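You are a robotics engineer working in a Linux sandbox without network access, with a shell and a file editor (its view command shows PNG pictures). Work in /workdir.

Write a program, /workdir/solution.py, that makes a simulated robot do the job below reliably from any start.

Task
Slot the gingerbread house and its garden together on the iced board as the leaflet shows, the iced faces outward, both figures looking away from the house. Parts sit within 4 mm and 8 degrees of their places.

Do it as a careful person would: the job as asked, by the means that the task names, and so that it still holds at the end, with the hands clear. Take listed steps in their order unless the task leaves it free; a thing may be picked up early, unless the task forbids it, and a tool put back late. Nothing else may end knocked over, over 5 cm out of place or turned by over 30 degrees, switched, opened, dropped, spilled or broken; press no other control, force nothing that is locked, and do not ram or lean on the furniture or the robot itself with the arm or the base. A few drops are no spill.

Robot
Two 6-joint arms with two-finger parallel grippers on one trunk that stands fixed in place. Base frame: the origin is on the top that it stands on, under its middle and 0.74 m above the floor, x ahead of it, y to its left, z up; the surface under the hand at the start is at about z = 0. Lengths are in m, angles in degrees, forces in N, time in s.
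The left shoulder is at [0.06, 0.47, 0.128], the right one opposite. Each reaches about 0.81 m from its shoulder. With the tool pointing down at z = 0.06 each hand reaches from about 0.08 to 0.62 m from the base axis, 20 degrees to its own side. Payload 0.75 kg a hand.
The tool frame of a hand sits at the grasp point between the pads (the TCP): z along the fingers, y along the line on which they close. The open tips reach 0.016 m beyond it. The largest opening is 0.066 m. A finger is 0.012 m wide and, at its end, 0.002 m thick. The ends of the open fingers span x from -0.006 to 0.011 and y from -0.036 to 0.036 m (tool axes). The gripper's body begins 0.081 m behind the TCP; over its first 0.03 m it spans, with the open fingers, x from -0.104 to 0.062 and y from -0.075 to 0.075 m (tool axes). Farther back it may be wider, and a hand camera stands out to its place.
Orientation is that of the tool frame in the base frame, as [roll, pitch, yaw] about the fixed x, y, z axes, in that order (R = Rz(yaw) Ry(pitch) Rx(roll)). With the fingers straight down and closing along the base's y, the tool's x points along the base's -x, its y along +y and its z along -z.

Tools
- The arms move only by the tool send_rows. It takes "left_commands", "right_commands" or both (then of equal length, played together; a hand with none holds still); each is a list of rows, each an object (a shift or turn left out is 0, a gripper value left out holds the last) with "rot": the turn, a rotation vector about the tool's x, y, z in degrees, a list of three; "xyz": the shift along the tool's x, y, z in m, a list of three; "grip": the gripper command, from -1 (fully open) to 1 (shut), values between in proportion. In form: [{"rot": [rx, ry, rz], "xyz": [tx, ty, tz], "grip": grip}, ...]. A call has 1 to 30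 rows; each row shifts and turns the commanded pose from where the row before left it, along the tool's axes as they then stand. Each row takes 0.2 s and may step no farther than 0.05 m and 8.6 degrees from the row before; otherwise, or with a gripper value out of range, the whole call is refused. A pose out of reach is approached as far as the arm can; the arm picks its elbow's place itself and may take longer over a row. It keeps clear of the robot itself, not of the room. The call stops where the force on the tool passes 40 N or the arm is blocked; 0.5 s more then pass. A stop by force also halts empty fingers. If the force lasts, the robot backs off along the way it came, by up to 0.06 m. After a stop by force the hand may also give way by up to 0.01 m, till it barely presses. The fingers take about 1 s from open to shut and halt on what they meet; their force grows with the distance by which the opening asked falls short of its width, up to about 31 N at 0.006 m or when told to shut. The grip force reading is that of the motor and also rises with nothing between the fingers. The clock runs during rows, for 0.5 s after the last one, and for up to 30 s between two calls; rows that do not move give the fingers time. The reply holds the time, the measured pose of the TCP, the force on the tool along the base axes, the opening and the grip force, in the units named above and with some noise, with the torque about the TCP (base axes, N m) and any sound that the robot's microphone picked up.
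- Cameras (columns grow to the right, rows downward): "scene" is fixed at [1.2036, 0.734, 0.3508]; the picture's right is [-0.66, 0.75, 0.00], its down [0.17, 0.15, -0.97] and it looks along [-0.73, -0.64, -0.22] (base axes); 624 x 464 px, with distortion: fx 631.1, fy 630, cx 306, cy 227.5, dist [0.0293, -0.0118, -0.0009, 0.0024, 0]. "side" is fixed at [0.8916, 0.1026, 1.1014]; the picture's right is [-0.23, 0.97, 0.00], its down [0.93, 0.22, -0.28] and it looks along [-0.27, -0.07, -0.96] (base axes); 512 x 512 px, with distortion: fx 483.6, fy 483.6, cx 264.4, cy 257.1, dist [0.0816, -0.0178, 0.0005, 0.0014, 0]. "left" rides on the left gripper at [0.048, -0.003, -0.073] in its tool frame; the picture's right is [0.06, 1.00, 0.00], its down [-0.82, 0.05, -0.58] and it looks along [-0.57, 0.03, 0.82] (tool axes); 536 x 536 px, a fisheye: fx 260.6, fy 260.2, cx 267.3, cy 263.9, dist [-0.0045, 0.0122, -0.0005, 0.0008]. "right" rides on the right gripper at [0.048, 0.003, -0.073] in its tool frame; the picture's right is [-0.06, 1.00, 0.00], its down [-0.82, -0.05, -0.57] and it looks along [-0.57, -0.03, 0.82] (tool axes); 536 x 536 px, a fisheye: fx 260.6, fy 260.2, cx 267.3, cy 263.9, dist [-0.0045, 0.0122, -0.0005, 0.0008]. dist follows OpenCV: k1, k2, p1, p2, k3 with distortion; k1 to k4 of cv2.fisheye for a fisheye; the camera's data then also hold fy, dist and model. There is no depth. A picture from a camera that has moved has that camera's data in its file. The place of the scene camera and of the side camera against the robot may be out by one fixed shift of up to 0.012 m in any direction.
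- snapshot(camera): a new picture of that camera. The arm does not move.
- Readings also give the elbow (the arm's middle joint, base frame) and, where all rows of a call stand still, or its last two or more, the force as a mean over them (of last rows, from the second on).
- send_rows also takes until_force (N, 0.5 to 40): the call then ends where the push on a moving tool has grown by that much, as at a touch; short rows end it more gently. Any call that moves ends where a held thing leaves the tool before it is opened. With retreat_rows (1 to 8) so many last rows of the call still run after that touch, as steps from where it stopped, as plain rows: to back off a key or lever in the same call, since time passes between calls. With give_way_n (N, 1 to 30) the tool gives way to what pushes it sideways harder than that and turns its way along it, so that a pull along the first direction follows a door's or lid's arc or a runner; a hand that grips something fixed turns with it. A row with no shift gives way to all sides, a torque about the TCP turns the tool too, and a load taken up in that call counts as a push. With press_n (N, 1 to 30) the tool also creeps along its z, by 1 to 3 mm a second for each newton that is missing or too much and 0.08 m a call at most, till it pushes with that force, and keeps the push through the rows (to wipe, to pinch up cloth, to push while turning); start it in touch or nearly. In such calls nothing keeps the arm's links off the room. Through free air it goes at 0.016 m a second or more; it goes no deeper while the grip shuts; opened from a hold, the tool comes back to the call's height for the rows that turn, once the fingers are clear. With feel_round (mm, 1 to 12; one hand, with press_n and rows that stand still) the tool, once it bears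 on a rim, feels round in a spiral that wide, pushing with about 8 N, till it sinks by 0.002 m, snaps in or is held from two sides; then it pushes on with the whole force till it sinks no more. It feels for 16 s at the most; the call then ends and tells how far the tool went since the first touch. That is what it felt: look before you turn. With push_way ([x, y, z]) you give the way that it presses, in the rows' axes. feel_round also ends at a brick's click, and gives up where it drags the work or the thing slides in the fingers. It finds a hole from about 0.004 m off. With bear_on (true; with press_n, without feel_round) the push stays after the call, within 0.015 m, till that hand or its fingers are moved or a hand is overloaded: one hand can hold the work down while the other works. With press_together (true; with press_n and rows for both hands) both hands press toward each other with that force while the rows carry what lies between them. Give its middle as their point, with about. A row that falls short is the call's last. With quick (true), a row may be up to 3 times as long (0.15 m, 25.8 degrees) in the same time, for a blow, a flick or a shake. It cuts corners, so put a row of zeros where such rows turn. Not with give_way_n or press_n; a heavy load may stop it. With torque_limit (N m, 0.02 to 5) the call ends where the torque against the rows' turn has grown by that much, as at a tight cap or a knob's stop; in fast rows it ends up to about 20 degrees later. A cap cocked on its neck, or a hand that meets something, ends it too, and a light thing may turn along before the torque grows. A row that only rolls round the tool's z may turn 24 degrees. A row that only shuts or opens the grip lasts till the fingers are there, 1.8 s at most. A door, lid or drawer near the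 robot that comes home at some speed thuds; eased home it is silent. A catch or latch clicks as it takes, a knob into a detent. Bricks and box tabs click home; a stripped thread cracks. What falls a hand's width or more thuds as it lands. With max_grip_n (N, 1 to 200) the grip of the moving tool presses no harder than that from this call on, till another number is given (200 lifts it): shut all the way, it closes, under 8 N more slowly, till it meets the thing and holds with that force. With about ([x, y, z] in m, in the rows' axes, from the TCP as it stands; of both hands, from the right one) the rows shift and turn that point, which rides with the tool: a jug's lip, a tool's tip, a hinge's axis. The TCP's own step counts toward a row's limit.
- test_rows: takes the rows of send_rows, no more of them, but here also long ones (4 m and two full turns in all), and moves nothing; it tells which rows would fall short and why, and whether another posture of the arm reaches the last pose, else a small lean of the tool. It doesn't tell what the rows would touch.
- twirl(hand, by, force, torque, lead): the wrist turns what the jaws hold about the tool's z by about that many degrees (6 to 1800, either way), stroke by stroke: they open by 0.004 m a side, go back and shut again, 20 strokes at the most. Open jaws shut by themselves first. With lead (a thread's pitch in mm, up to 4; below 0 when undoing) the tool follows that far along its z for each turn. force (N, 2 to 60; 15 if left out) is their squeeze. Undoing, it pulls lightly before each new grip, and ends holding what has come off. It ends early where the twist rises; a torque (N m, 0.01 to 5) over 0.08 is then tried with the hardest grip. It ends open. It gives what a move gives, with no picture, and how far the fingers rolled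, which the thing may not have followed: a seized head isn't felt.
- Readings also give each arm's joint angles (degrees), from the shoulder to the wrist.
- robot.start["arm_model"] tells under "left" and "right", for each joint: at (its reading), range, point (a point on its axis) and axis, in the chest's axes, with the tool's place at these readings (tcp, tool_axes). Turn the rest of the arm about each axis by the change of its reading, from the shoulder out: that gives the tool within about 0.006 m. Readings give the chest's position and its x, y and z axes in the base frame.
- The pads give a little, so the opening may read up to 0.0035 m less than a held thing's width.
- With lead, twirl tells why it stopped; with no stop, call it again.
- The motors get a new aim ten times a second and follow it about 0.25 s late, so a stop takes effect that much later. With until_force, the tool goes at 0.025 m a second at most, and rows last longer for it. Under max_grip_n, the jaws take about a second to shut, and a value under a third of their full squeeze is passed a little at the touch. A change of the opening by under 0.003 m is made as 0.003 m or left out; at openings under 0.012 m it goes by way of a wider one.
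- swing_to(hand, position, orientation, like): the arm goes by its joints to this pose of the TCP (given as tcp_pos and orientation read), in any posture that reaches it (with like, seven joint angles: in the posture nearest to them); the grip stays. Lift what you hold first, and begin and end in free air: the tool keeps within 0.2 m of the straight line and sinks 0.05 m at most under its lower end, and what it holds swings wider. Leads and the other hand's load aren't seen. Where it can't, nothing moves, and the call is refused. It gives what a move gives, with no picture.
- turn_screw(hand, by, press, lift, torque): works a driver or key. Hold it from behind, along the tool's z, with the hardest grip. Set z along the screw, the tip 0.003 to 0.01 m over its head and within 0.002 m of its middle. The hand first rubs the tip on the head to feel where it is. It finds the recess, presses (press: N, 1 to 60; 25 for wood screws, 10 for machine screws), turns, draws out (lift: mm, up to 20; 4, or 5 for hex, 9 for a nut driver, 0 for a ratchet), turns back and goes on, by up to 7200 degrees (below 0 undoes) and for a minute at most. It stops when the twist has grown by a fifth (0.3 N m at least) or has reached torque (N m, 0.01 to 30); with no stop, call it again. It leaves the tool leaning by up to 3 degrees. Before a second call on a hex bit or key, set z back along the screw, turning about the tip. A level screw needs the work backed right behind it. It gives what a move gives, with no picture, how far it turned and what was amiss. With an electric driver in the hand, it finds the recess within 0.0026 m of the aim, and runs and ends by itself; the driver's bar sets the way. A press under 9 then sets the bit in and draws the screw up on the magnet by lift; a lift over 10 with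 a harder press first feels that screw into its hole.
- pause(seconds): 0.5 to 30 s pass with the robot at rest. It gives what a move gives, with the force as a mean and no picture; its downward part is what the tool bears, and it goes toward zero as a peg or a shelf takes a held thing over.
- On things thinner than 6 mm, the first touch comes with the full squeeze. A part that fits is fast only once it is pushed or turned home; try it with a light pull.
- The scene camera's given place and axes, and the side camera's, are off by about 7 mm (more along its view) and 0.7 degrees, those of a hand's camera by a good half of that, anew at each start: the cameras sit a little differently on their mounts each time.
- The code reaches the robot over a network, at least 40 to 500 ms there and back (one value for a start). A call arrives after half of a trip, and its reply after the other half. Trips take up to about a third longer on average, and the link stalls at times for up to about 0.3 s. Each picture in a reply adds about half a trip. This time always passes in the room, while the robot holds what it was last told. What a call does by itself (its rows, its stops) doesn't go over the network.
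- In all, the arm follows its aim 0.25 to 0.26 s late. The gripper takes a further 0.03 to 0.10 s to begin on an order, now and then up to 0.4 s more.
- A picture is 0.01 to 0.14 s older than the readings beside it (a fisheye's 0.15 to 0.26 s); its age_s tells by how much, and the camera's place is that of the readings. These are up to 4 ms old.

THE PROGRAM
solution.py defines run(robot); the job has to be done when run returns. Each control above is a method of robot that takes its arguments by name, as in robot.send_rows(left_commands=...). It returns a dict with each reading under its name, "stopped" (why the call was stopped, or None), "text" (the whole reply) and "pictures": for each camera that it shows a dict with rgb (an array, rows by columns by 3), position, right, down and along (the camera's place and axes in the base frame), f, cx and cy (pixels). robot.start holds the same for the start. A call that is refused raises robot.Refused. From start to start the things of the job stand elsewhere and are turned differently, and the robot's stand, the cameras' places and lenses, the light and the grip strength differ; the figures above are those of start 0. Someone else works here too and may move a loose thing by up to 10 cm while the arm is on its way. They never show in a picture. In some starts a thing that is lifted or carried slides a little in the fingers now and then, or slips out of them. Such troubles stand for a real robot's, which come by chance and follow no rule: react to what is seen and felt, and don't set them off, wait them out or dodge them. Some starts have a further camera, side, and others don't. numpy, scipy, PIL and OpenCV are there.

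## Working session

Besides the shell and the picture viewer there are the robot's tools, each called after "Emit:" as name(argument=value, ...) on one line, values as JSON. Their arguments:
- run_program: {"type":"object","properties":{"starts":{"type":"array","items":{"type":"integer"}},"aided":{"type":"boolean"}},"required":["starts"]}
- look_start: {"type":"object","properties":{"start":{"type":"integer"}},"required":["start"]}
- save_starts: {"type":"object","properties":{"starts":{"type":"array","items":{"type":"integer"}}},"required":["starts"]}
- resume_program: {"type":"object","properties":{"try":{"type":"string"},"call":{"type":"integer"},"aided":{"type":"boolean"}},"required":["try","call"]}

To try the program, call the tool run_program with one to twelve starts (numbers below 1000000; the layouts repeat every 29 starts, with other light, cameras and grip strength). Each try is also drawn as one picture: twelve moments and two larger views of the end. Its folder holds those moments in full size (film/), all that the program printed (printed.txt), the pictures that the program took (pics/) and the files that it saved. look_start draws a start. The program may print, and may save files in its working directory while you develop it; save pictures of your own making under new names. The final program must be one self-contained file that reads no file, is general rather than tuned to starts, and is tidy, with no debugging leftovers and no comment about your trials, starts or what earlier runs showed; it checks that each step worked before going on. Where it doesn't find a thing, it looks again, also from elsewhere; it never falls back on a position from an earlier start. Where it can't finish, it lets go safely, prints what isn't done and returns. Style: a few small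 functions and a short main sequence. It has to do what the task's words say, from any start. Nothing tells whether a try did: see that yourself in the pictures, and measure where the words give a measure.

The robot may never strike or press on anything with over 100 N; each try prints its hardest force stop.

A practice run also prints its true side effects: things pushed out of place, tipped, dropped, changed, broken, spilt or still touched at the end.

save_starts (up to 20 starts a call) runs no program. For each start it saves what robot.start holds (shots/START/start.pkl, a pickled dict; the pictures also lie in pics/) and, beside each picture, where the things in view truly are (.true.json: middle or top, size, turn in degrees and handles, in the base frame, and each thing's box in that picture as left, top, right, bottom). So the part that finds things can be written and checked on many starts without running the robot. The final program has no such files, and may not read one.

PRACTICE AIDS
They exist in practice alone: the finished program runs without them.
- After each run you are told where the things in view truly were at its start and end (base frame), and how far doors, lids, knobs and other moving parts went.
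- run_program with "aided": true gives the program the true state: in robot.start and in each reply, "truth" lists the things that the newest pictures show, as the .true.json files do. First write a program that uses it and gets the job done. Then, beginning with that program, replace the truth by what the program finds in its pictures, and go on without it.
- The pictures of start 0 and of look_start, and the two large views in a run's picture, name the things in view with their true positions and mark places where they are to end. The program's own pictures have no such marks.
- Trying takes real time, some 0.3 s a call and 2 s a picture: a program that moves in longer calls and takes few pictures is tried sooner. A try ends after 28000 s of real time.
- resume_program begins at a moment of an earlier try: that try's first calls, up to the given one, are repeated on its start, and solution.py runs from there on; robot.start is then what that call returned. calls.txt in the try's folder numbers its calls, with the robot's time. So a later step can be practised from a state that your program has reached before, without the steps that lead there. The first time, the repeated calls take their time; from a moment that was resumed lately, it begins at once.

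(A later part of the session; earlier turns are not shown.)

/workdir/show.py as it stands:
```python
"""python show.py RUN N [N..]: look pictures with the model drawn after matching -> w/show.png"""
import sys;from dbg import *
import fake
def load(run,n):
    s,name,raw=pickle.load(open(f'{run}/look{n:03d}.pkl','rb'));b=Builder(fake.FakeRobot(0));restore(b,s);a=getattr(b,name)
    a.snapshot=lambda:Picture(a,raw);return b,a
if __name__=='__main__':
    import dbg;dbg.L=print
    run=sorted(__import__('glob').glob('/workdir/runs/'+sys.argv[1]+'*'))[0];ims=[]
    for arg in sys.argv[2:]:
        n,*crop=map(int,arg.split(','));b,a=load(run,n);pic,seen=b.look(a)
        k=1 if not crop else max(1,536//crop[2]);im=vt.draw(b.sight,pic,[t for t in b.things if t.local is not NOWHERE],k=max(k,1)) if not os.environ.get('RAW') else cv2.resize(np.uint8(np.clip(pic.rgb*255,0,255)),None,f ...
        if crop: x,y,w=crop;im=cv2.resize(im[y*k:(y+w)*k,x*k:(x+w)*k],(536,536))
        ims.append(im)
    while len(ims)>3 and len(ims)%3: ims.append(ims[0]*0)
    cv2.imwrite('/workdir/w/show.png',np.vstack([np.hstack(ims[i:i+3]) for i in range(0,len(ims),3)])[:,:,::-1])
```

Emit:
run_program(starts=[58,61,62,64,65,69,71,73,76,80,82,97])

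```text
start 58: the program ran to its end; ended at 2495 s after 1435 calls; force stops 0; side effects: none; picture: runs/036_start58/film.png
truly, at the start (base frame, m): iced house board middle [0.527, -0.053, 0.009], turned -92.0 degrees; chocolate door middle [0.609, -0.312, 0.035], turned 76.0 degrees; door gable middle [0.422, -0.379, 0.058], turned 76.0 degrees; window gable middle [0.369, -0.366, 0.058], turned 76.0 degrees; gingerbread man middle [0.654, 0.259, 0.04], turned 95.0 degrees; sugar snowman middle [0.648, 0.329, 0.038], turned 95.0 degrees; gingerbread wall middle [0.476, -0.393, 0.043], turned 76.0 degrees; lower tree half middle [0.503, -0.281, 0.042], turned 76.0 degrees; upper tree half middle [0.45, -0.268, 0.047], turned 76.0 degrees; gingerbread fence middle [0.583, 0.273, 0.031], turned 95.0 degrees; gingerbread wall middle [0.529, -0.406, 0.043], turned 76.0 degrees; lower tree half middle [0.557, -0.294, 0.042], turned 76.0 degrees; upper tree half middle [0.396, -0.255, 0.047], turned 76.0 degrees; gingerbread fence middle [0.574, 0.372, 0.031], turned 95.0 degrees; gingerbread roof middle [0.507, 0.281, 0.05], turned 95.0 degrees; red lollipop middle [0.345, 0.314, 0.007], turned 6.0 degrees
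truly, at the end (base frame, m): iced house board middle [0.47, 0.019, 0.009], turned -137.0 degrees; chocolate door middle [0.461, 0.028, 0.033], turned 43.0 degrees; door gable middle [0.46, 0.028, 0.068], turned -137.0 degrees; window gable middle [0.517, -0.034, 0.068], turned 43.0 degrees; gingerbread man middle [0.454, 0.089, 0.038], turned -137.0 degrees; sugar snowman middle [0.4, 0.039, 0.036], turned -137.0 degrees; gingerbread wall middle [0.52, 0.026, 0.041], turned 133.0 degrees; lower tree half middle [0.588, 0.049, 0.04], turned -137.0 degrees; upper tree half middle [0.588, 0.049, 0.057], turned 133.0 degrees; gingerbread fence middle [0.477, 0.149, 0.029], turned 42.0 degrees; gingerbread wall middle [0.458, -0.032, 0.041], turned -47.0 degrees; lower tree half middle [0.431, -0.099, 0.04], turned -137.0 degrees; upper tree half middle [0.43, -0.099, 0.057], turned 133.0 degrees; gingerbread fence middle [0.34, 0.02, 0.029], turned -137.0 degrees; gingerbread roof middle [0.514, 0.022, 0.091], turned 133.0 degrees; red lollipop middle [0.376, -0.036, 0.036], turned 58.0 degrees
The house and its garden are built.
wa S S wa do do wi S ro S ro1 S ch S lo lo up up lo S lo S sn maP S S ma fe fe A2.48 ch A0.75 | calls 1435 looks 272 real 2367 cpu 193

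start 61: the program ran to its end; ended at 1862 s after 1149 calls; force stops 0; side effects: none; picture: runs/036_start61/film.png
truly, at the start (base frame, m): iced house board middle [0.473, 0.002, 0.009], turned 165.0 degrees; chocolate door middle [0.546, -0.223, 0.035], turned 90.0 degrees; door gable middle [0.38, -0.333, 0.058], turned 90.0 degrees; window gable middle [0.325, -0.333, 0.058], turned 90.0 degrees; gingerbread man middle [0.559, 0.274, 0.04], turned 82.0 degrees; sugar snowman middle [0.568, 0.343, 0.038], turned 82.0 degrees; gingerbread wall middle [0.435, -0.333, 0.043], turned 90.0 degrees; lower tree half middle [0.436, -0.218, 0.042], turned 90.0 degrees; upper tree half middle [0.381, -0.218, 0.047], turned 90.0 degrees; gingerbread fence middle [0.492, 0.303, 0.031], turned 82.0 degrees; gingerbread wall middle [0.49, -0.333, 0.043], turned 90.0 degrees; lower tree half middle [0.491, -0.218, 0.042], turned 90.0 degrees; upper tree half middle [0.326, -0.218, 0.047], turned 90.0 degrees; gingerbread fence middle [0.505, 0.402, 0.031], turned 82.0 degrees; gingerbread roof middle [0.42, 0.328, 0.05], turned 82.0 degrees; red lollipop middle [0.301, 0.259, 0.007], turned -173.0 degrees
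truly, at the end (base frame, m): iced house board middle [0.433, 0.096, 0.009], turned -177.0 degrees; chocolate door middle [0.432, 0.109, 0.033], turned 3.0 degrees; door gable middle [0.432, 0.109, 0.068], turned -177.0 degrees; window gable middle [0.436, 0.025, 0.068], turned 3.0 degrees; gingerbread man middle [0.467, 0.16, 0.038], turned -178.0 degrees; sugar snowman middle [0.395, 0.156, 0.036], turned -177.0 degrees; gingerbread wall middle [0.476, 0.069, 0.041], turned 93.0 degrees; lower tree half middle [0.544, 0.042, 0.04], turned -177.0 degrees; upper tree half middle [0.543, 0.043, 0.057], turned 93.0 degrees; gingerbread fence middle [0.523, 0.191, 0.029], turned 3.0 degrees; gingerbread wall middle [0.393, 0.065, 0.041], turned -87.0 degrees; lower tree half middle [0.329, 0.031, 0.04], turned -177.0 degrees; upper tree half middle [0.33, 0.031, 0.057], turned 93.0 degrees; gingerbread fence middle [0.334, 0.18, 0.029], turned 3.0 degrees; gingerbread roof middle [0.398, 0.066, 0.091], turned -87.0 degrees; red lollipop middle [0.542, 0.125, 0.036], turned 4.0 degrees
The house and its garden are built.
wa wa S do do wi ro S ro1 ch S lo lo up up lo1 S lo sn ma fe fe A0.99 | calls 1149 looks 212 real 1750 cpu 148

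start 62: the program ran to its end; ended at 2863 s after 1516 calls; force stops 0; side effects: none; picture: runs/036_start62/film.png
truly, at the start (base frame, m): iced house board middle [0.546, -0.048, 0.009], turned 9.0 degrees; chocolate door middle [0.583, -0.266, 0.035], turned 89.0 degrees; door gable middle [0.417, -0.373, 0.058], turned 89.0 degrees; window gable middle [0.362, -0.372, 0.058], turned 89.0 degrees; gingerbread man middle [0.649, 0.215, 0.04], turned 98.0 degrees; sugar snowman middle [0.639, 0.284, 0.038], turned 98.0 degrees; gingerbread wall middle [0.472, -0.374, 0.043], turned 89.0 degrees; lower tree half middle [0.474, -0.259, 0.042], turned 89.0 degrees; upper tree half middle [0.419, -0.258, 0.047], turned 89.0 degrees; gingerbread fence middle [0.577, 0.225, 0.031], turned 98.0 degrees; gingerbread wall middle [0.527, -0.375, 0.043], turned 89.0 degrees; lower tree half middle [0.529, -0.26, 0.042], turned 89.0 degrees; upper tree half middle [0.364, -0.257, 0.047], turned 89.0 degrees; gingerbread fence middle [0.563, 0.324, 0.031], turned 98.0 degrees; gingerbread roof middle [0.501, 0.229, 0.05], turned 98.0 degrees; red lollipop middle [0.624, 0.401, 0.007], turned -90.0 degrees
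truly, at the end (base frame, m): iced house board middle [0.441, -0.01, 0.009], turned -118.0 degrees; chocolate door middle [0.43, -0.004, 0.033], turned -118.0 degrees; door gable middle [0.429, -0.004, 0.068], turned -118.0 degrees; window gable middle [0.503, -0.044, 0.068], turned 62.0 degrees; gingerbread man middle [0.404, 0.052, 0.038], turned -119.0 degrees; sugar snowman middle [0.369, -0.012, 0.036], turned -118.0 degrees; gingerbread wall middle [0.447, -0.061, 0.041], turned -28.0 degrees; lower tree half middle [0.545, 0.056, 0.04], turned -119.0 degrees; upper tree half middle [0.544, 0.056, 0.057], turned -29.0 degrees; gingerbread fence middle [0.407, 0.116, 0.029], turned -119.0 degrees; gingerbread wall middle [0.487, 0.013, 0.041], turned 152.0 degrees; lower tree half middle [0.442, -0.134, 0.04], turned -118.0 degrees; upper tree half middle [0.441, -0.134, 0.057], turned 152.0 degrees; gingerbread fence middle [0.317, -0.05, 0.029], turned 61.0 degrees; gingerbread roof middle [0.482, 0.008, 0.091], turned 151.0 degrees; red lollipop middle [0.473, 0.098, 0.036], turned 77.0 degrees
Not in place: door
S S wa wa do do wi S S ro2 ro3 ch ch lo S lo up up lo S lo sn RACK maP S ma fe fe A2.77 ch A2.06 | calls 1516 looks 288 real 2624 cpu 210

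start 64: the program ran to its end; ended at 2335 s after 1414 calls; force stops 0; side effects: none; picture: runs/036_start64/film.png
truly, at the start (base frame, m): iced house board middle [0.517, 0.031, 0.009], turned -140.0 degrees; chocolate door middle [0.608, -0.2, 0.035], turned 92.0 degrees; door gable middle [0.447, -0.316, 0.058], turned 92.0 degrees; window gable middle [0.392, -0.318, 0.058], turned 92.0 degrees; gingerbread man middle [0.601, 0.295, 0.04], turned 90.0 degrees; sugar snowman middle [0.602, 0.365, 0.038], turned 90.0 degrees; gingerbread wall middle [0.502, -0.314, 0.043], turned 92.0 degrees; lower tree half middle [0.498, -0.199, 0.042], turned 92.0 degrees; upper tree half middle [0.443, -0.201, 0.047], turned 92.0 degrees; gingerbread fence middle [0.532, 0.315, 0.031], turned 90.0 degrees; gingerbread wall middle [0.557, -0.312, 0.043], turned 92.0 degrees; lower tree half middle [0.553, -0.197, 0.042], turned 92.0 degrees; upper tree half middle [0.388, -0.203, 0.047], turned 92.0 degrees; gingerbread fence middle [0.532, 0.415, 0.031], turned 90.0 degrees; gingerbread roof middle [0.457, 0.33, 0.05], turned 90.0 degrees; red lollipop middle [0.506, 0.482, 0.007], turned -100.0 degrees
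truly, at the end (base frame, m): iced house board middle [0.427, 0.095, 0.009], turned -168.0 degrees; chocolate door middle [0.424, 0.108, 0.033], turned 12.0 degrees; door gable middle [0.424, 0.108, 0.068], turned -168.0 degrees; window gable middle [0.441, 0.026, 0.068], turned 12.0 degrees; gingerbread man middle [0.451, 0.164, 0.038], turned -169.0 degrees; sugar snowman middle [0.379, 0.149, 0.036], turned -168.0 degrees; gingerbread wall middle [0.474, 0.075, 0.041], turned 102.0 degrees; lower tree half middle [0.334, 0.016, 0.04], turned -168.0 degrees; upper tree half middle [0.334, 0.016, 0.057], turned 102.0 degrees; gingerbread fence middle [0.503, 0.203, 0.029], turned 11.0 degrees; gingerbread wall middle [0.392, 0.058, 0.041], turned -78.0 degrees; lower tree half middle [0.544, 0.059, 0.04], turned 12.0 degrees; upper tree half middle [0.544, 0.059, 0.057], turned 102.0 degrees; gingerbread fence middle [0.316, 0.164, 0.029], turned 12.0 degrees; gingerbread roof middle [0.467, 0.074, 0.091], turned 102.0 degrees; red lollipop middle [0.53, 0.142, 0.036], turned -4.0 degrees
The house and its garden are built.
S wa wa do do wi ro2 S ro1 ch S lo S S lo up up lo1 S lo1 sn maP S ma fe fe A3.43 ch A0.70 | calls 1414 looks 270 real 2251 cpu 188

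start 65: the program ran to its end; ended at 2202 s after 1378 calls; force stops 0; side effects: none; picture: runs/036_start65/film.png
truly, at the start (base frame, m): iced house board middle [0.515, 0.039, 0.009], turned 72.0 degrees; chocolate door middle [0.582, -0.206, 0.035], turned 90.0 degrees; door gable middle [0.417, -0.315, 0.058], turned 90.0 degrees; window gable middle [0.362, -0.314, 0.058], turned 90.0 degrees; gingerbread man middle [0.635, 0.31, 0.04], turned 94.0 degrees; sugar snowman middle [0.629, 0.38, 0.038], turned 94.0 degrees; gingerbread wall middle [0.472, -0.315, 0.043], turned 90.0 degrees; lower tree half middle [0.472, -0.2, 0.042], turned 90.0 degrees; upper tree half middle [0.417, -0.2, 0.047], turned 90.0 degrees; gingerbread fence middle [0.563, 0.325, 0.031], turned 94.0 degrees; gingerbread wall middle [0.527, -0.315, 0.043], turned 90.0 degrees; lower tree half middle [0.527, -0.2, 0.042], turned 90.0 degrees; upper tree half middle [0.362, -0.199, 0.047], turned 90.0 degrees; gingerbread fence middle [0.555, 0.424, 0.031], turned 94.0 degrees; gingerbread roof middle [0.487, 0.334, 0.05], turned 94.0 degrees; red lollipop middle [0.666, 0.415, 0.007], turned -179.0 degrees
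truly, at the end (base frame, m): iced house board middle [0.427, 0.094, 0.009], turned -165.0 degrees; chocolate door middle [0.424, 0.106, 0.033], turned 15.0 degrees; door gable middle [0.424, 0.107, 0.068], turned -165.0 degrees; window gable middle [0.445, 0.026, 0.068], turned 15.0 degrees; gingerbread man middle [0.447, 0.164, 0.038], turned -165.0 degrees; sugar snowman middle [0.377, 0.145, 0.036], turned -165.0 degrees; gingerbread wall middle [0.475, 0.077, 0.041], turned 105.0 degrees; lower tree half middle [0.339, 0.009, 0.04], turned 15.0 degrees; upper tree half middle [0.546, 0.065, 0.057], turned 105.0 degrees; gingerbread fence middle [0.495, 0.206, 0.029], turned 15.0 degrees; gingerbread wall middle [0.395, 0.055, 0.041], turned -75.0 degrees; lower tree half middle [0.546, 0.065, 0.04], turned -165.0 degrees; upper tree half middle [0.338, 0.009, 0.057], turned 104.0 degrees; gingerbread fence middle [0.313, 0.156, 0.029], turned 15.0 degrees; gingerbread roof middle [0.469, 0.076, 0.091], turned 105.0 degrees; red lollipop middle [0.524, 0.144, 0.036], turned 120.0 degrees
The house and its garden are built.
S wa wa S S do do wi ro1 S ro ch S lo lo up up lo RACK lo sn maP S ma fe fe A2.94 ch A0.68 | calls 1378 looks 259 real 2019 cpu 196

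start 69: the program ran to its end; ended at 1184 s after 620 calls; force stops 0; side effects: none; picture: runs/036_start69/film.png
truly, at the start (base frame, m): iced house board middle [0.508, 0.02, 0.009], turned -133.0 degrees; chocolate door middle [0.618, -0.242, 0.035], turned 86.0 degrees; door gable middle [0.445, -0.339, 0.058], turned 86.0 degrees; window gable middle [0.39, -0.335, 0.058], turned 86.0 degrees; gingerbread man middle [0.61, 0.265, 0.04], turned 93.0 degrees; sugar snowman middle [0.606, 0.335, 0.038], turned 93.0 degrees; gingerbread wall middle [0.5, -0.344, 0.043], turned 86.0 degrees; lower tree half middle [0.508, -0.229, 0.042], turned 86.0 degrees; upper tree half middle [0.454, -0.225, 0.047], turned 86.0 degrees; gingerbread fence middle [0.539, 0.282, 0.031], turned 93.0 degrees; gingerbread wall middle [0.555, -0.348, 0.043], turned 86.0 degrees; lower tree half middle [0.563, -0.233, 0.042], turned 86.0 degrees; upper tree half middle [0.399, -0.221, 0.047], turned 86.0 degrees; gingerbread fence middle [0.534, 0.382, 0.031], turned 93.0 degrees; gingerbread roof middle [0.463, 0.293, 0.05], turned 93.0 degrees; red lollipop middle [0.651, 0.443, 0.007], turned -120.0 degrees
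truly, at the end (base frame, m): iced house board middle [0.458, 0.094, 0.009], turned -178.0 degrees; chocolate door middle [0.457, 0.107, 0.033], turned 2.0 degrees; door gable middle [0.457, 0.107, 0.068], turned -178.0 degrees; window gable middle [0.46, 0.023, 0.068], turned 2.0 degrees; gingerbread man middle [0.608, 0.265, 0.04], turned 93.0 degrees; sugar snowman middle [0.604, 0.335, 0.038], turned 93.0 degrees; gingerbread wall middle [0.501, 0.066, 0.041], turned 92.0 degrees; lower tree half middle [0.508, -0.229, 0.042], turned 86.0 degrees; upper tree half middle [0.453, -0.225, 0.047], turned 86.0 degrees; gingerbread fence middle [0.537, 0.282, 0.031], turned 93.0 degrees; gingerbread wall middle [0.417, 0.064, 0.041], turned -88.0 degrees; lower tree half middle [0.562, -0.233, 0.042], turned 86.0 degrees; upper tree half middle [0.398, -0.221, 0.047], turned 86.0 degrees; gingerbread fence middle [0.531, 0.381, 0.031], turned 91.0 degrees; gingerbread roof middle [0.494, 0.065, 0.091], turned 92.0 degrees; red lollipop middle [0.651, 0.443, 0.007], turned -120.0 degrees
Giving up: no way to bring the chimney to its place
Not in place: chimney, lower tree, lower tree, upper tree, upper tree, lollipop, lollipop, snowman, man, fence, fence
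S wa wa do do wi S ro S ro1 ! S ! ! ! ! ! ! ! ! ! ! ! ! ! | calls 620 looks 109 real 1195 cpu 147

start 71: the program ran to its end; ended at 2684 s after 1460 calls; force stops 0; side effects: none; picture: runs/036_start71/film.png
truly, at the start (base frame, m): iced house board middle [0.541, 0.052, 0.009], turned 84.0 degrees; chocolate door middle [0.598, -0.188, 0.035], turned 95.0 degrees; door gable middle [0.442, -0.312, 0.058], turned 95.0 degrees; window gable middle [0.388, -0.317, 0.058], turned 95.0 degrees; gingerbread man middle [0.629, 0.298, 0.04], turned 88.0 degrees; sugar snowman middle [0.631, 0.368, 0.038], turned 88.0 degrees; gingerbread wall middle [0.497, -0.307, 0.043], turned 95.0 degrees; lower tree half middle [0.488, -0.193, 0.042], turned 95.0 degrees; upper tree half middle [0.433, -0.198, 0.047], turned 95.0 degrees; gingerbread fence middle [0.56, 0.32, 0.031], turned 88.0 degrees; gingerbread wall middle [0.552, -0.303, 0.043], turned 95.0 degrees; lower tree half middle [0.542, -0.188, 0.042], turned 95.0 degrees; upper tree half middle [0.378, -0.202, 0.047], turned 95.0 degrees; gingerbread fence middle [0.563, 0.42, 0.031], turned 88.0 degrees; gingerbread roof middle [0.485, 0.337, 0.05], turned 88.0 degrees; red lollipop middle [0.348, 0.384, 0.007], turned -167.0 degrees
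truly, at the end (base frame, m): iced house board middle [0.448, 0.083, 0.009], turned -150.0 degrees; chocolate door middle [0.441, 0.093, 0.033], turned 30.0 degrees; door gable middle [0.441, 0.093, 0.068], turned -150.0 degrees; window gable middle [0.483, 0.021, 0.068], turned 30.0 degrees; gingerbread man middle [0.449, 0.155, 0.038], turned -150.0 degrees; sugar snowman middle [0.386, 0.119, 0.036], turned -150.0 degrees; gingerbread wall middle [0.426, 0.036, 0.041], turned -60.0 degrees; lower tree half middle [0.384, -0.023, 0.04], turned 30.0 degrees; upper tree half middle [0.383, -0.023, 0.057], turned 120.0 degrees; gingerbread fence middle [0.321, 0.114, 0.029], turned 30.0 degrees; gingerbread wall middle [0.499, 0.078, 0.041], turned 120.0 degrees; lower tree half middle [0.571, 0.085, 0.04], turned 30.0 degrees; upper tree half middle [0.57, 0.085, 0.057], turned 120.0 degrees; gingerbread fence middle [0.486, 0.208, 0.029], turned 30.0 degrees; gingerbread roof middle [0.43, 0.04, 0.091], turned -60.0 degrees; red lollipop middle [0.344, 0.052, 0.036], turned 105.0 degrees
The house and its garden are built.
S wa wa S S do do wi ro S ro1 ch S lo S S lo up up lo S lo RACK sn maP S ma fe fe A1.51 ch A0.82 | calls 1460 looks 271 real 2362 cpu 223

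start 73: the program ran to its end; ended at 2239 s after 1460 calls; force stops 0; side effects: none; picture: runs/036_start73/film.png
truly, at the start (base frame, m): iced house board middle [0.502, 0.075, 0.009], turned 9.0 degrees; chocolate door middle [0.58, -0.166, 0.035], turned 94.0 degrees; door gable middle [0.424, -0.289, 0.058], turned 94.0 degrees; window gable middle [0.369, -0.293, 0.058], turned 94.0 degrees; gingerbread man middle [0.632, 0.349, 0.04], turned 100.0 degrees; sugar snowman middle [0.619, 0.417, 0.038], turned 100.0 degrees; gingerbread wall middle [0.479, -0.285, 0.043], turned 94.0 degrees; lower tree half middle [0.47, -0.17, 0.042], turned 94.0 degrees; upper tree half middle [0.415, -0.174, 0.047], turned 94.0 degrees; gingerbread fence middle [0.559, 0.356, 0.031], turned 100.0 degrees; gingerbread wall middle [0.534, -0.28, 0.043], turned 94.0 degrees; lower tree half middle [0.525, -0.166, 0.042], turned 94.0 degrees; upper tree half middle [0.36, -0.178, 0.047], turned 94.0 degrees; gingerbread fence middle [0.541, 0.454, 0.031], turned 100.0 degrees; gingerbread roof middle [0.483, 0.357, 0.05], turned 100.0 degrees; red lollipop middle [0.463, 0.47, 0.038], turned 100.0 degrees
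truly, at the end (base frame, m): iced house board middle [0.463, 0.115, 0.009], turned -149.0 degrees; chocolate door middle [0.457, 0.126, 0.033], turned 31.0 degrees; door gable middle [0.455, 0.126, 0.068], turned -149.0 degrees; window gable middle [0.498, 0.054, 0.068], turned 31.0 degrees; gingerbread man middle [0.463, 0.188, 0.038], turned -149.0 degrees; sugar snowman middle [0.4, 0.15, 0.036], turned -149.0 degrees; gingerbread wall middle [0.441, 0.069, 0.041], turned -59.0 degrees; lower tree half middle [0.4, 0.009, 0.04], turned -149.0 degrees; upper tree half middle [0.399, 0.009, 0.057], turned 121.0 degrees; gingerbread fence middle [0.499, 0.242, 0.029], turned 30.0 degrees; gingerbread wall middle [0.514, 0.112, 0.041], turned 121.0 degrees; lower tree half middle [0.586, 0.119, 0.04], turned -149.0 degrees; upper tree half middle [0.585, 0.119, 0.057], turned 121.0 degrees; gingerbread fence middle [0.336, 0.144, 0.029], turned 31.0 degrees; gingerbread roof middle [0.508, 0.108, 0.091], turned 121.0 degrees; red lollipop middle [0.36, 0.082, 0.036], turned 16.0 degrees
The house and its garden are built.
S wa wa S do do wi ro4 S ro ch S lo S lo S up up lo S lo sn maP S ma fe fe A2.73 ch A0.65 | calls 1460 looks 275 real 2207 cpu 185

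start 76: the program ran to its end; ended at 2445 s after 1484 calls; force stops 0; side effects: none; picture: runs/036_start76/film.png
truly, at the start (base frame, m): iced house board middle [0.509, 0.086, 0.009], turned -87.0 degrees; chocolate door middle [0.59, -0.195, 0.035], turned 93.0 degrees; door gable middle [0.431, -0.315, 0.058], turned 93.0 degrees; window gable middle [0.377, -0.318, 0.058], turned 93.0 degrees; gingerbread man middle [0.649, 0.355, 0.04], turned 98.0 degrees; sugar snowman middle [0.639, 0.425, 0.038], turned 98.0 degrees; gingerbread wall middle [0.486, -0.312, 0.043], turned 93.0 degrees; lower tree half middle [0.48, -0.197, 0.042], turned 93.0 degrees; upper tree half middle [0.425, -0.2, 0.047], turned 93.0 degrees; gingerbread fence middle [0.577, 0.365, 0.031], turned 98.0 degrees; gingerbread wall middle [0.541, -0.309, 0.043], turned 93.0 degrees; lower tree half middle [0.535, -0.194, 0.042], turned 93.0 degrees; upper tree half middle [0.37, -0.203, 0.047], turned 93.0 degrees; gingerbread fence middle [0.563, 0.464, 0.031], turned 98.0 degrees; gingerbread roof middle [0.5, 0.37, 0.05], turned 98.0 degrees; red lollipop middle [0.356, 0.438, 0.007], turned 32.0 degrees
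truly, at the end (base frame, m): iced house board middle [0.471, 0.099, 0.009], turned -152.0 degrees; chocolate door middle [0.465, 0.11, 0.033], turned 27.0 degrees; door gable middle [0.464, 0.111, 0.068], turned -153.0 degrees; window gable middle [0.502, 0.036, 0.068], turned 27.0 degrees; gingerbread man middle [0.474, 0.171, 0.038], turned -153.0 degrees; sugar snowman middle [0.409, 0.138, 0.036], turned -152.0 degrees; gingerbread wall middle [0.521, 0.092, 0.041], turned 117.0 degrees; lower tree half middle [0.402, -0.004, 0.04], turned 28.0 degrees; upper tree half middle [0.593, 0.096, 0.057], turned 118.0 degrees; gingerbread fence middle [0.513, 0.223, 0.029], turned 27.0 degrees; gingerbread wall middle [0.447, 0.054, 0.041], turned -63.0 degrees; lower tree half middle [0.593, 0.096, 0.04], turned -153.0 degrees; upper tree half middle [0.401, -0.004, 0.057], turned -62.0 degrees; gingerbread fence middle [0.346, 0.135, 0.029], turned 27.0 degrees; gingerbread roof middle [0.514, 0.091, 0.091], turned 117.0 degrees; red lollipop middle [0.366, 0.07, 0.036], turned -107.0 degrees
The house and its garden are built.
wa S S wa do do wi S ro4 S ro ch S lo S S lo up up lo S lo sn maP S ma fe fe A4.23 ch A0.68 | calls 1484 looks 282 real 2313 cpu 193

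start 80: the program ran to its end; ended at 2117 s after 1246 calls; force stops 0; side effects: none; picture: runs/036_start80/film.png
truly, at the start (base frame, m): iced house board middle [0.461, 0.015, 0.009], turned -72.0 degrees; chocolate door middle [0.532, -0.24, 0.035], turned 89.0 degrees; door gable middle [0.366, -0.348, 0.058], turned 89.0 degrees; window gable middle [0.311, -0.348, 0.058], turned 89.0 degrees; gingerbread man middle [0.554, 0.239, 0.04], turned 88.0 degrees; sugar snowman middle [0.557, 0.309, 0.038], turned 88.0 degrees; gingerbread wall middle [0.421, -0.349, 0.043], turned 89.0 degrees; lower tree half middle [0.422, -0.234, 0.042], turned 89.0 degrees; upper tree half middle [0.367, -0.233, 0.047], turned 89.0 degrees; gingerbread fence middle [0.485, 0.262, 0.031], turned 88.0 degrees; gingerbread wall middle [0.476, -0.349, 0.043], turned 89.0 degrees; lower tree half middle [0.477, -0.234, 0.042], turned 89.0 degrees; upper tree half middle [0.312, -0.233, 0.047], turned 89.0 degrees; gingerbread fence middle [0.49, 0.362, 0.031], turned 88.0 degrees; gingerbread roof middle [0.411, 0.281, 0.05], turned 88.0 degrees; red lollipop middle [0.301, 0.4, 0.007], turned -170.0 degrees
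truly, at the end (base frame, m): iced house board middle [0.452, 0.014, 0.009], turned -136.0 degrees; chocolate door middle [0.443, 0.023, 0.033], turned 44.0 degrees; door gable middle [0.442, 0.022, 0.068], turned -136.0 degrees; window gable middle [0.5, -0.038, 0.068], turned 44.0 degrees; gingerbread man middle [0.435, 0.083, 0.038], turned -136.0 degrees; sugar snowman middle [0.383, 0.034, 0.036], turned -136.0 degrees; gingerbread wall middle [0.502, 0.022, 0.041], turned 134.0 degrees; lower tree half middle [0.57, 0.046, 0.04], turned -136.0 degrees; upper tree half middle [0.569, 0.046, 0.057], turned 134.0 degrees; gingerbread fence middle [0.456, 0.144, 0.029], turned 44.0 degrees; gingerbread wall middle [0.442, -0.037, 0.041], turned -46.0 degrees; lower tree half middle [0.415, -0.105, 0.04], turned -136.0 degrees; upper tree half middle [0.414, -0.105, 0.057], turned 133.0 degrees; gingerbread fence middle [0.321, 0.012, 0.029], turned -136.0 degrees; gingerbread roof middle [0.446, -0.033, 0.091], turned -46.0 degrees; red lollipop middle [0.511, 0.105, 0.036], turned 89.0 degrees
The house and its garden are built.
wa wa do do S wi ro ro S ch lo S lo up up lo S lo1 sn maP S ma fe fe A0.86 | calls 1246 looks 229 real 2069 cpu 181

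start 82: the program ran to its end; ended at 2994 s after 1899 calls; force stops 0; side effects: none; picture: runs/036_start82/film.png
truly, at the start (base frame, m): iced house board middle [0.508, 0.052, 0.009], turned 23.0 degrees; chocolate door middle [0.613, -0.215, 0.035], turned 81.0 degrees; door gable middle [0.432, -0.296, 0.058], turned 81.0 degrees; window gable middle [0.378, -0.287, 0.058], turned 81.0 degrees; gingerbread man middle [0.664, 0.341, 0.04], turned 96.0 degrees; sugar snowman middle [0.657, 0.411, 0.038], turned 96.0 degrees; gingerbread wall middle [0.486, -0.305, 0.043], turned 81.0 degrees; lower tree half middle [0.505, -0.192, 0.042], turned 81.0 degrees; upper tree half middle [0.451, -0.183, 0.047], turned 81.0 degrees; gingerbread fence middle [0.592, 0.354, 0.031], turned 96.0 degrees; gingerbread wall middle [0.54, -0.314, 0.043], turned 81.0 degrees; lower tree half middle [0.559, -0.201, 0.042], turned 81.0 degrees; upper tree half middle [0.396, -0.174, 0.047], turned 81.0 degrees; gingerbread fence middle [0.582, 0.453, 0.031], turned 96.0 degrees; gingerbread roof middle [0.516, 0.36, 0.05], turned 96.0 degrees; red lollipop middle [0.341, 0.419, 0.007], turned 10.0 degrees
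truly, at the end (base frame, m): iced house board middle [0.463, 0.088, 0.009], turned -153.0 degrees; chocolate door middle [0.457, 0.099, 0.033], turned 27.0 degrees; door gable middle [0.457, 0.1, 0.068], turned -153.0 degrees; window gable middle [0.496, 0.025, 0.068], turned 27.0 degrees; gingerbread man middle [0.467, 0.161, 0.038], turned -153.0 degrees; sugar snowman middle [0.403, 0.128, 0.036], turned -153.0 degrees; gingerbread wall middle [0.44, 0.043, 0.041], turned -63.0 degrees; lower tree half middle [0.395, -0.014, 0.04], turned -153.0 degrees; upper tree half middle [0.586, 0.085, 0.057], turned 117.0 degrees; gingerbread fence middle [0.337, 0.125, 0.029], turned -153.0 degrees; gingerbread wall middle [0.514, 0.081, 0.041], turned 117.0 degrees; lower tree half middle [0.586, 0.085, 0.04], turned -153.0 degrees; upper tree half middle [0.395, -0.013, 0.057], turned 117.0 degrees; gingerbread fence middle [0.506, 0.212, 0.029], turned 27.0 degrees; gingerbread roof middle [0.508, 0.079, 0.091], turned 117.0 degrees; red lollipop middle [0.358, 0.061, 0.036], turned 43.0 degrees
The house and its garden are built.
S S wa wa S S do do wi S ro S ro ch S lo S S lo S up up lo RACK loP S lo RACK sn maP S S ma S S S S S S S S fe S fe A2.21 ch A0.56 | calls 1899 looks 348 real 3037 cpu 381

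start 97: the program ran to its end; ended at 2739 s after 1603 calls; force stops 0; side effects: none; picture: runs/036_start97/film.png
truly, at the start (base frame, m): iced house board middle [0.547, 0.022, 0.009], turned 72.0 degrees; chocolate door middle [0.583, -0.215, 0.035], turned 87.0 degrees; door gable middle [0.411, -0.315, 0.058], turned 87.0 degrees; window gable middle [0.357, -0.312, 0.058], turned 87.0 degrees; gingerbread man middle [0.637, 0.275, 0.04], turned 82.0 degrees; sugar snowman middle [0.647, 0.344, 0.038], turned 82.0 degrees; gingerbread wall middle [0.466, -0.318, 0.043], turned 87.0 degrees; lower tree half middle [0.473, -0.204, 0.042], turned 87.0 degrees; upper tree half middle [0.418, -0.2, 0.047], turned 87.0 degrees; gingerbread fence middle [0.57, 0.305, 0.031], turned 82.0 degrees; gingerbread wall middle [0.521, -0.322, 0.043], turned 87.0 degrees; lower tree half middle [0.528, -0.207, 0.042], turned 87.0 degrees; upper tree half middle [0.363, -0.197, 0.047], turned 87.0 degrees; gingerbread fence middle [0.584, 0.404, 0.031], turned 82.0 degrees; gingerbread roof middle [0.498, 0.33, 0.05], turned 82.0 degrees; red lollipop middle [0.422, 0.496, 0.007], turned -66.0 degrees
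truly, at the end (base frame, m): iced house board middle [0.475, 0.048, 0.009], turned -119.0 degrees; chocolate door middle [0.465, 0.055, 0.033], turned -119.0 degrees; door gable middle [0.463, 0.054, 0.068], turned -119.0 degrees; window gable middle [0.537, 0.013, 0.068], turned 61.0 degrees; gingerbread man middle [0.439, 0.111, 0.038], turned -119.0 degrees; sugar snowman middle [0.403, 0.047, 0.036], turned -119.0 degrees; gingerbread wall middle [0.521, 0.07, 0.041], turned 151.0 degrees; lower tree half middle [0.475, -0.075, 0.04], turned -119.0 degrees; upper tree half middle [0.579, 0.113, 0.057], turned 151.0 degrees; gingerbread fence middle [0.35, 0.009, 0.029], turned 61.0 degrees; gingerbread wall middle [0.48, -0.003, 0.041], turned -29.0 degrees; lower tree half middle [0.579, 0.113, 0.04], turned -119.0 degrees; upper tree half middle [0.474, -0.076, 0.057], turned -29.0 degrees; gingerbread fence middle [0.442, 0.175, 0.029], turned -120.0 degrees; gingerbread roof middle [0.516, 0.065, 0.091], turned 151.0 degrees; red lollipop middle [0.404, -0.033, 0.036], turned 16.0 degrees
The house and its garden are built.
S wa wa do do wi S S ro S ro S ch lo S S lo up up lo loP S lo1 RACK sn maP S S S ma fe fe2 A1.06 ch A0.75 | calls 1603 looks 299 real 2873 cpu 430
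```

```bash
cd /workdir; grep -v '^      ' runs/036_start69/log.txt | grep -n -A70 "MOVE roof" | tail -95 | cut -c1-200
```

```text
114:MOVE roof left cost 1.4 width 6 lean 45 tip 0 grasp at [16.  0. 36.] board (451,88,179) call 361 t 714 
115-   look 68 l board:60/187 lrack:83/260 rrack:94/361 chimne:75/161 lollip:97/37
116-   look 69 l board:82/102 lrack:86/301 chimne:90/180 lollip:100/29
117-   grip roof w 4.6 err [-0.3 -0.5 -0.6 | 0.1 -0.1 -0.1] q [-42.6  28.3  88.9  32.4  96.6  37.6]
118-   look 70 r board:78/131 leafle:100/60 lrack:88/54 roof:92/166
119-   look 71 l board:57/122 leafle:89/123 rrack:95/181 roof:91/35
120-   inhand [0.4 0.2 -1.0 | -0.1 -0.1 0.2] q [ -32.    47.9   52.   -58.8   92.3 -138.9] leeway [-0.6 -0.1]
121-    engage 11 [-0.6  2.9] True
122-   look 72 r board:91/123 leafle:100/60 lrack:90/111 roof:94/194
123-   look 73 l board:78/70 leafle:76/121 rrack:97/169 roof:85/27
124-    review h -1.8 top -1.8 [-1.8  1. ] rot [-0.1  0.4 -0.1] inhand [0.3 -0.1 -1.1 | -0.5 -0.2 -0.1]
125-   release w 4.6
126-   look 74 r board:97/119 leafle:100/60 lrack:88/215 roof:94/211 lollip:73/41
127-   look 75 l board:90/126 leafle:76/110 rrack:97/195 roof:100/61
128-DONE roof misses 0 seen at [-1.7 0.9 0.5 | 0.6 0.2 0.2] misfit 0.50
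129-STROKE board (451,86,179) to [490.  45. 150.] n 11 call 410
130-   look 76 l board:91/90 leafle:68/61 lollip:84/38
131-   grip board w 15.6 err [0.5 0.0 0.2 | 0.1 0.1 0.1] q [-41.7  23.7  97.   -3.3  65.  -39.1]
132-   look 77 l board:83/72 leafle:100/35 lrack:93/31
133-   look 78 l board:85/70 lrack:89/49
134-   look 79 l board:87/56 lrack:80/115
135-   look 80 l board:83/56 lrack:81/131
136-   look 81 l board:84/70 lrack:79/122
137-   release w 15.6
138-   look 82 l board:92/75 lrack:80/192
139-   stroke end (498,47,153)
140:MOVE roof left cost 1.5 width 6 lean 38 tip 0 grasp at [67.  0.  3.] board (498,47,153) call 443 t 859 
141-   look 83 l lrack:92/145
142-   look 84 l board:98/63 leafle:97/42 lrack:88/397 chimne:94/39 lollip:100/16
143-   grip roof w 4.6 err [-0.0 -0.4 0.1 | -0.1 -0.2 0.3] q [  0.7  19.  108.  -41.8  60.5 -68.1]
144-   look 85 r board:84/151 leafle:100/99 lrack:100/56 rrack:94/171 roof:94/177 lollip:96/90
145-   look 86 l board:83/131 rrack:92/239 roof:86/46
146-   inhand [0.6 0.1 -0.2 | -0.7 0.2 -0.1] q [-30.4  35.5  77.2 -66.2  38.5 -29.9] leeway [ 0.4 -0.8]
147-    engage 11 [0.4 2.2] True
148-   look 87 r board:77/163 leafle:100/99 lrack:98/99 rrack:98/168 roof:95/160 lollip:97/84
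149-   look 88 l board:57/126 rrack:99/202 roof:90/40
150-    review h 9.6 top 10.5 [4.1 5.7] rot [ 0.3 -1.   1.3] inhand [-0.0 1.0 -0.0 | -0.6 -0.4 -1.0]
151-   look 89 r board:80/168 leafle:100/98 lrack:100/50 rrack:97/170 roof:88/178 lollip:96/83
152-   look 90 l board:70/165 rrack:97/239 roof:84/46
153-    review h 17.4 top 17.6 [4.9 3.3] rot [ 1.  -0.1 -0.2] inhand [0.4 0.4 0.0 | -0.7 -0.4 -0.3]
154-    engage 11 [0.3 2.4] True
155-   look 91 r board:82/155 leafle:100/98 lrack:100/95 rrack:96/163 roof:97/132 lollip:96/84
156-   look 92 l board:71/77 rrack:97/228 roof:85/20
157-    review h -1.1 top -0.9 [1.8 2. ] rot [ 0.8 -0.3  0.2] inhand [-0.1 1.5 0.2 | -0.8 -0.4 -0.9]
158-   release w 4.6
159-   look 93 r board:85/154 leafle:100/99 lrack:94/217 rrack:97/172 roof:98/153 lollip:87/82 lollip:97/85
160-   look 94 l board:88/171 rrack:98/236 roof:100/37 lollip:98/65
161-DONE roof misses 1 seen at [1.3 0.4 0.0 | -0.1 0.1 0.4] misfit 0.34
162-MOVE chimney left cost 1.0 width 24 lean 30 tip 0 grasp at [-0.  0. 36.] board (497,47,153) call 507 t 951 
163-   look 95 l lrack:93/311 chimne:82/158 lollip:96/109 lollip:100/29
164-   look 96 l board:73/142 lrack:93/231 rrack:87/139 chimne:96/129 lollip:99/102 lollip:97/41
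165-   release w 0.0
166-TROUBLE the chimney is not seen where it should be call 532 grip <take <carry_out <advance <fill <attempt
167-   look 97 l board:88/295 lrack:84/420 !chimne:9/144 lollip:94/109 MISS chimney 1
168-   look 98 l lrack:98/201 !chimne:15/162 lollip:97/118 MISS chimney 2
169-FIND chimney True [581.6 336.4   0.7] y [0.98, -0.21, 0.01] z [0.01, 0.09, 1.0] on left rack
170-STROKE board (497,47,153) to [455.  90. 180.] n 11 call 541
171-   look 99 l board:91/68 lrack:93/240 !chimne:20/64 MISS chimney 1
172-   grip board w 15.6 err [0.0 -0.2 0.0 | 0.0 0.2 -0.0] q [-37.6  29.5  86.8   3.6  56.2 -12.4]
173-   look 100 l board:78/51 lrack:83/147 MISS chimney 1
174-   look 101 l board:81/48 lrack:96/60 MISS chimney 1
175-   look 102 l board:81/49 leafle:59/27 lollip:84/26 MISS chimney 1
176-   look 103 l board:85/49 leafle:71/32 lollip:71/32 MISS chimney 1
177-   release w 15.6
178-   look 104 l board:96/59 leafle:85/40 lollip:54/37 MISS chimney 1
179-   stroke end (460,95,182)
180-MOVE chimney left cost 2.0 width 30 lean 23 tip 0 grasp at [-0. -0. 42.] board (460,95,182) call 569 t 1050 
181-   look 105 l board:90/205 lrack:79/341 rrack:85/199 chimne:67/77 lollip:100/23
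182-   look 106 l board:98/74 lrack:84/303 !chimne:56/80 lollip:95/48
183-   release w 6.1
184-TROUBLE the chimney is not seen where it should be call 593 grip <take <carry_out <advance <fill <attempt
185-   look 107 l board:96/128 lrack:65/351 !chimne:17/74 lollip:89/121 lollip:96/25 MISS chimney 1
186-   look 108 l lrack:85/447 !chimne:20/74 lollip:99/104 MISS chimney 2
187-   look 109 l board:82/224 leafle:95/96 lrack:93/498 !chimne:31/106 lollip:92/126 lollip:100/23 MISS chimney 2
188-FIND chimney True [564.1 339.8  31.9] y [-0.87, -0.48, 0.06] z [-0.48, 0.87, -0.06] on left rack
189-TROUBLE no way to bring the chimney to its place call 606 advance <fill <attempt
190-TROUBLE no way to bring the chimney to its place call 607 advance <fill <attempt
191-TROUBLE no way to bring the chimney to its place call 608 advance <fill <attempt
192-TROUBLE no way to bring the chimney to its place call 609 advance <fill <attempt
193-TROUBLE no way to bring the chimney to its place call 610 advance <fill <attempt
194-TROUBLE no way to bring the chimney to its place call 611 advance <fill <attempt
195-TROUBLE no way to bring the chimney to its place call 612 advance <fill <attempt
196-TROUBLE no way to bring the chimney to its place call 613 advance <fill <attempt
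197-TROUBLE no way to bring the chimney to its place call 614 advance <fill <attempt
198-TROUBLE no way to bring the chimney to its place call 615 advance <fill <attempt
199-TROUBLE no way to bring the chimney to its place call 616 advance <fill <attempt
200-TROUBLE no way to bring the chimney to its place call 617 advance <fill <attempt
```

```bash
cd /workdir && grep -v '^      ' runs/036_start62/log.txt | grep -B8 -A3 "AUDIT door" | cut -c1-220; echo; grep "STROKE\|stroke end\|^MOVE" runs/036_start82/log.txt | tail -42 | cut -c1-150
```

```text
   look 282 l board:96/98 leafle:100/80 lrack:100/113 !rrack:100/12 roof:100/185 roof:97/148 chimne:98/87 snowma:100/70 !man:100/14 fence:100/39 fence:98/71 lower :100/39 lower :100/47 upper :100/15 upper :95/41 lollip:1
   look 283 r board:100/108 leafle:100/35 lrack:100/130 roof:92/39 roof:94/155 chimne:81/33 snowma:97/45 man:100/61 fence:100/101 fence:96/103 wall:91/23 !door g:92/13 lollip:100/52 lollip:100/77
   look 284 l board:100/46 leafle:65/29 rrack:100/102 roof:99/118 roof:82/34 chimne:95/100 snowma:77/27 man:100/56 fence:100/48 upper :96/65
   look 285 r board:96/102 leafle:81/165 lrack:100/120 rrack:99/136 roof:82/107 roof:98/162 chimne:96/94 !snowma:83/12 fence:87/93 fence:100/46 wall:68/25 lower :98/73 upper :92/113 upper :98/57 lollip:100/70 lollip:100/
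   look 286 l board:100/103 leafle:99/126 lrack:100/19 rrack:100/146 roof:89/125 roof:85/40 chimne:97/87 snowma:92/65 man:96/57 fence:100/66 fence:100/78 wall:86/22 !door g:86/15 lower :100/59 upper :100/17 upper :92/85 
   look 287 l board:95/105 lrack:97/45 rrack:98/96 !roof:100/12 chimne:100/86 snowma:94/101 man:97/83 fence:98/116 fence:95/126 door:70/34 door g:96/112 !window:69/13 lower :98/60 !upper :100/12 upper :100/17 lollip:100/
   look 288 r board:86/87 leafle:100/66 rrack:100/51 roof:96/33 roof:91/125 snowma:93/91 man:100/60 fence:100/31 fence:87/106 wall:100/31 !wall:73/15 !door:38/65 door g:65/66 window:89/19 lower :96/103 upper :92/52 upper
AUDIT chimney 0.69 [-0.3 -1.5 0.0 | 0.3 3.0 -0.1] 
AUDIT door 2.06 [-8.2 -0.3 -0.1 | 1.3 -0.3 -0.7] 
AUDIT lollipop 0.49 [-0.5 4.1 -0.2 | -5.6 -1.1 10.3] 
AUDIT lollipop 0.70 [-0.8 5.9 -0.2 | -7.9 -0.3 8.0] 

MOVE lower tree right cost 0.2 width 6 lean 23 tip -11 grasp at [-2.  0. 41.] board (478,42,120) call 788 t 1220 
STROKE board (478,42,120) to [480.  35. 135.] n 7 call 834
   stroke end (477,29,135)
MOVE upper tree right cost 1.3 width 6 lean 23 tip 0 grasp at [-14.   0.  36.] board (477,29,135) call 864 t 1321 
MOVE upper tree right cost 1.1 width 6 lean 23 tip 0 grasp at [-14.   0.  36.] board (477,29,135) call 914 t 1384 
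MOVE lollipop left cost 1.1 width 20 lean 40 tip 0 grasp at [-6.1 -0.  11.9] board (478,30,135) call 985 t 1476 
STROKE left rack (551,402,96) to [577.6 428.5  96.4] n 4 call 1050
   stroke end (579,426,95)
MOVE lollipop left cost 1.8 width 20 lean 90 tip 0 grasp at [-13.    2.2  -2. ] board (478,30,135) call 1086 t 1744 STOPOVER
STROKE board (478,29,135) to [470.  90. 165.] n 11 call 1134
   stroke end (474,94,166)
MOVE lollipop left cost 1.3 width 20 lean 58 tip 0 grasp at [11.9 -3.5  5. ] board (474,94,166) call 1166 t 1868 
STROKE left rack (578,427,95) to [514.4 402.3  96.4] n 7 call 1213
   stroke end (515,403,96)
MOVE snowman left cost 1.8 width 6 lean 30 tip 11 grasp at [ 3.  0. 47.] board (475,96,166) call 1242 t 1957 
MOVE man left cost 0.3 width 6 lean 30 tip -11 grasp at [ 6.  0. 41.] board (475,96,166) call 1290 t 2029 STOPOVER
STROKE board (475,96,166) to [480.  90. 225.] n 13 call 1341
   stroke end (490,93,203)
STROKE board (490,93,203) to [ 480.   90. -135.] n 6 call 1377
   stroke end (484,85,225)
MOVE man left cost 1.1 width 6 lean 38 tip 11 grasp at [-9.  0. 41.] board (484,85,225) call 1406 t 2248 
STROKE board (480,84,225) to [ 465.   90. -165.] n 9 call 1455
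   stroke end (498,84,206)
STROKE board (498,84,206) to [ 465.   90. -165.] n 6 call 1484
   stroke end (499,82,203)
STROKE board (499,82,203) to [ 465.   90. -165.] n 6 call 1509
   stroke end (496,82,202)
STROKE board (496,82,202) to [ 465.   90. -165.] n 6 call 1536
   stroke end (494,82,202)
STROKE board (494,82,202) to [ 465.   90. -165.] n 6 call 1564
   stroke end (494,82,201)
STROKE board (494,82,201) to [ 465.   90. -165.] n 5 call 1589
   stroke end (489,85,202)
STROKE board (489,85,202) to [ 465.   90. -165.] n 6 call 1611
   stroke end (492,82,201)
STROKE board (492,82,201) to [ 465.   90. -165.] n 5 call 1633
   stroke end (479,87,200)
MOVE fence left cost 0.4 width 6 lean 30 tip 11 grasp at [-2.  0. 26.] board (479,87,200) call 1665 t 2747 
STROKE board (478,87,200) to [ 475.   90. -150.] n 5 call 1716
   stroke end (469,92,207)
MOVE fence left cost 0.1 width 6 lean 8 tip -11 grasp at [ 4.  0. 23.] board (469,92,207) call 1749 t 2871 
MOVE chimney right cost 1.2 width 24 lean 53 tip 0 grasp at [-0.  0. 36.] board (468,91,208) call 1826 t 2956 
```

```bash
cd /workdir && python show.py 036_start69 95 96 97 98 106 109 > /dev/null
```

```text
(no output)
```

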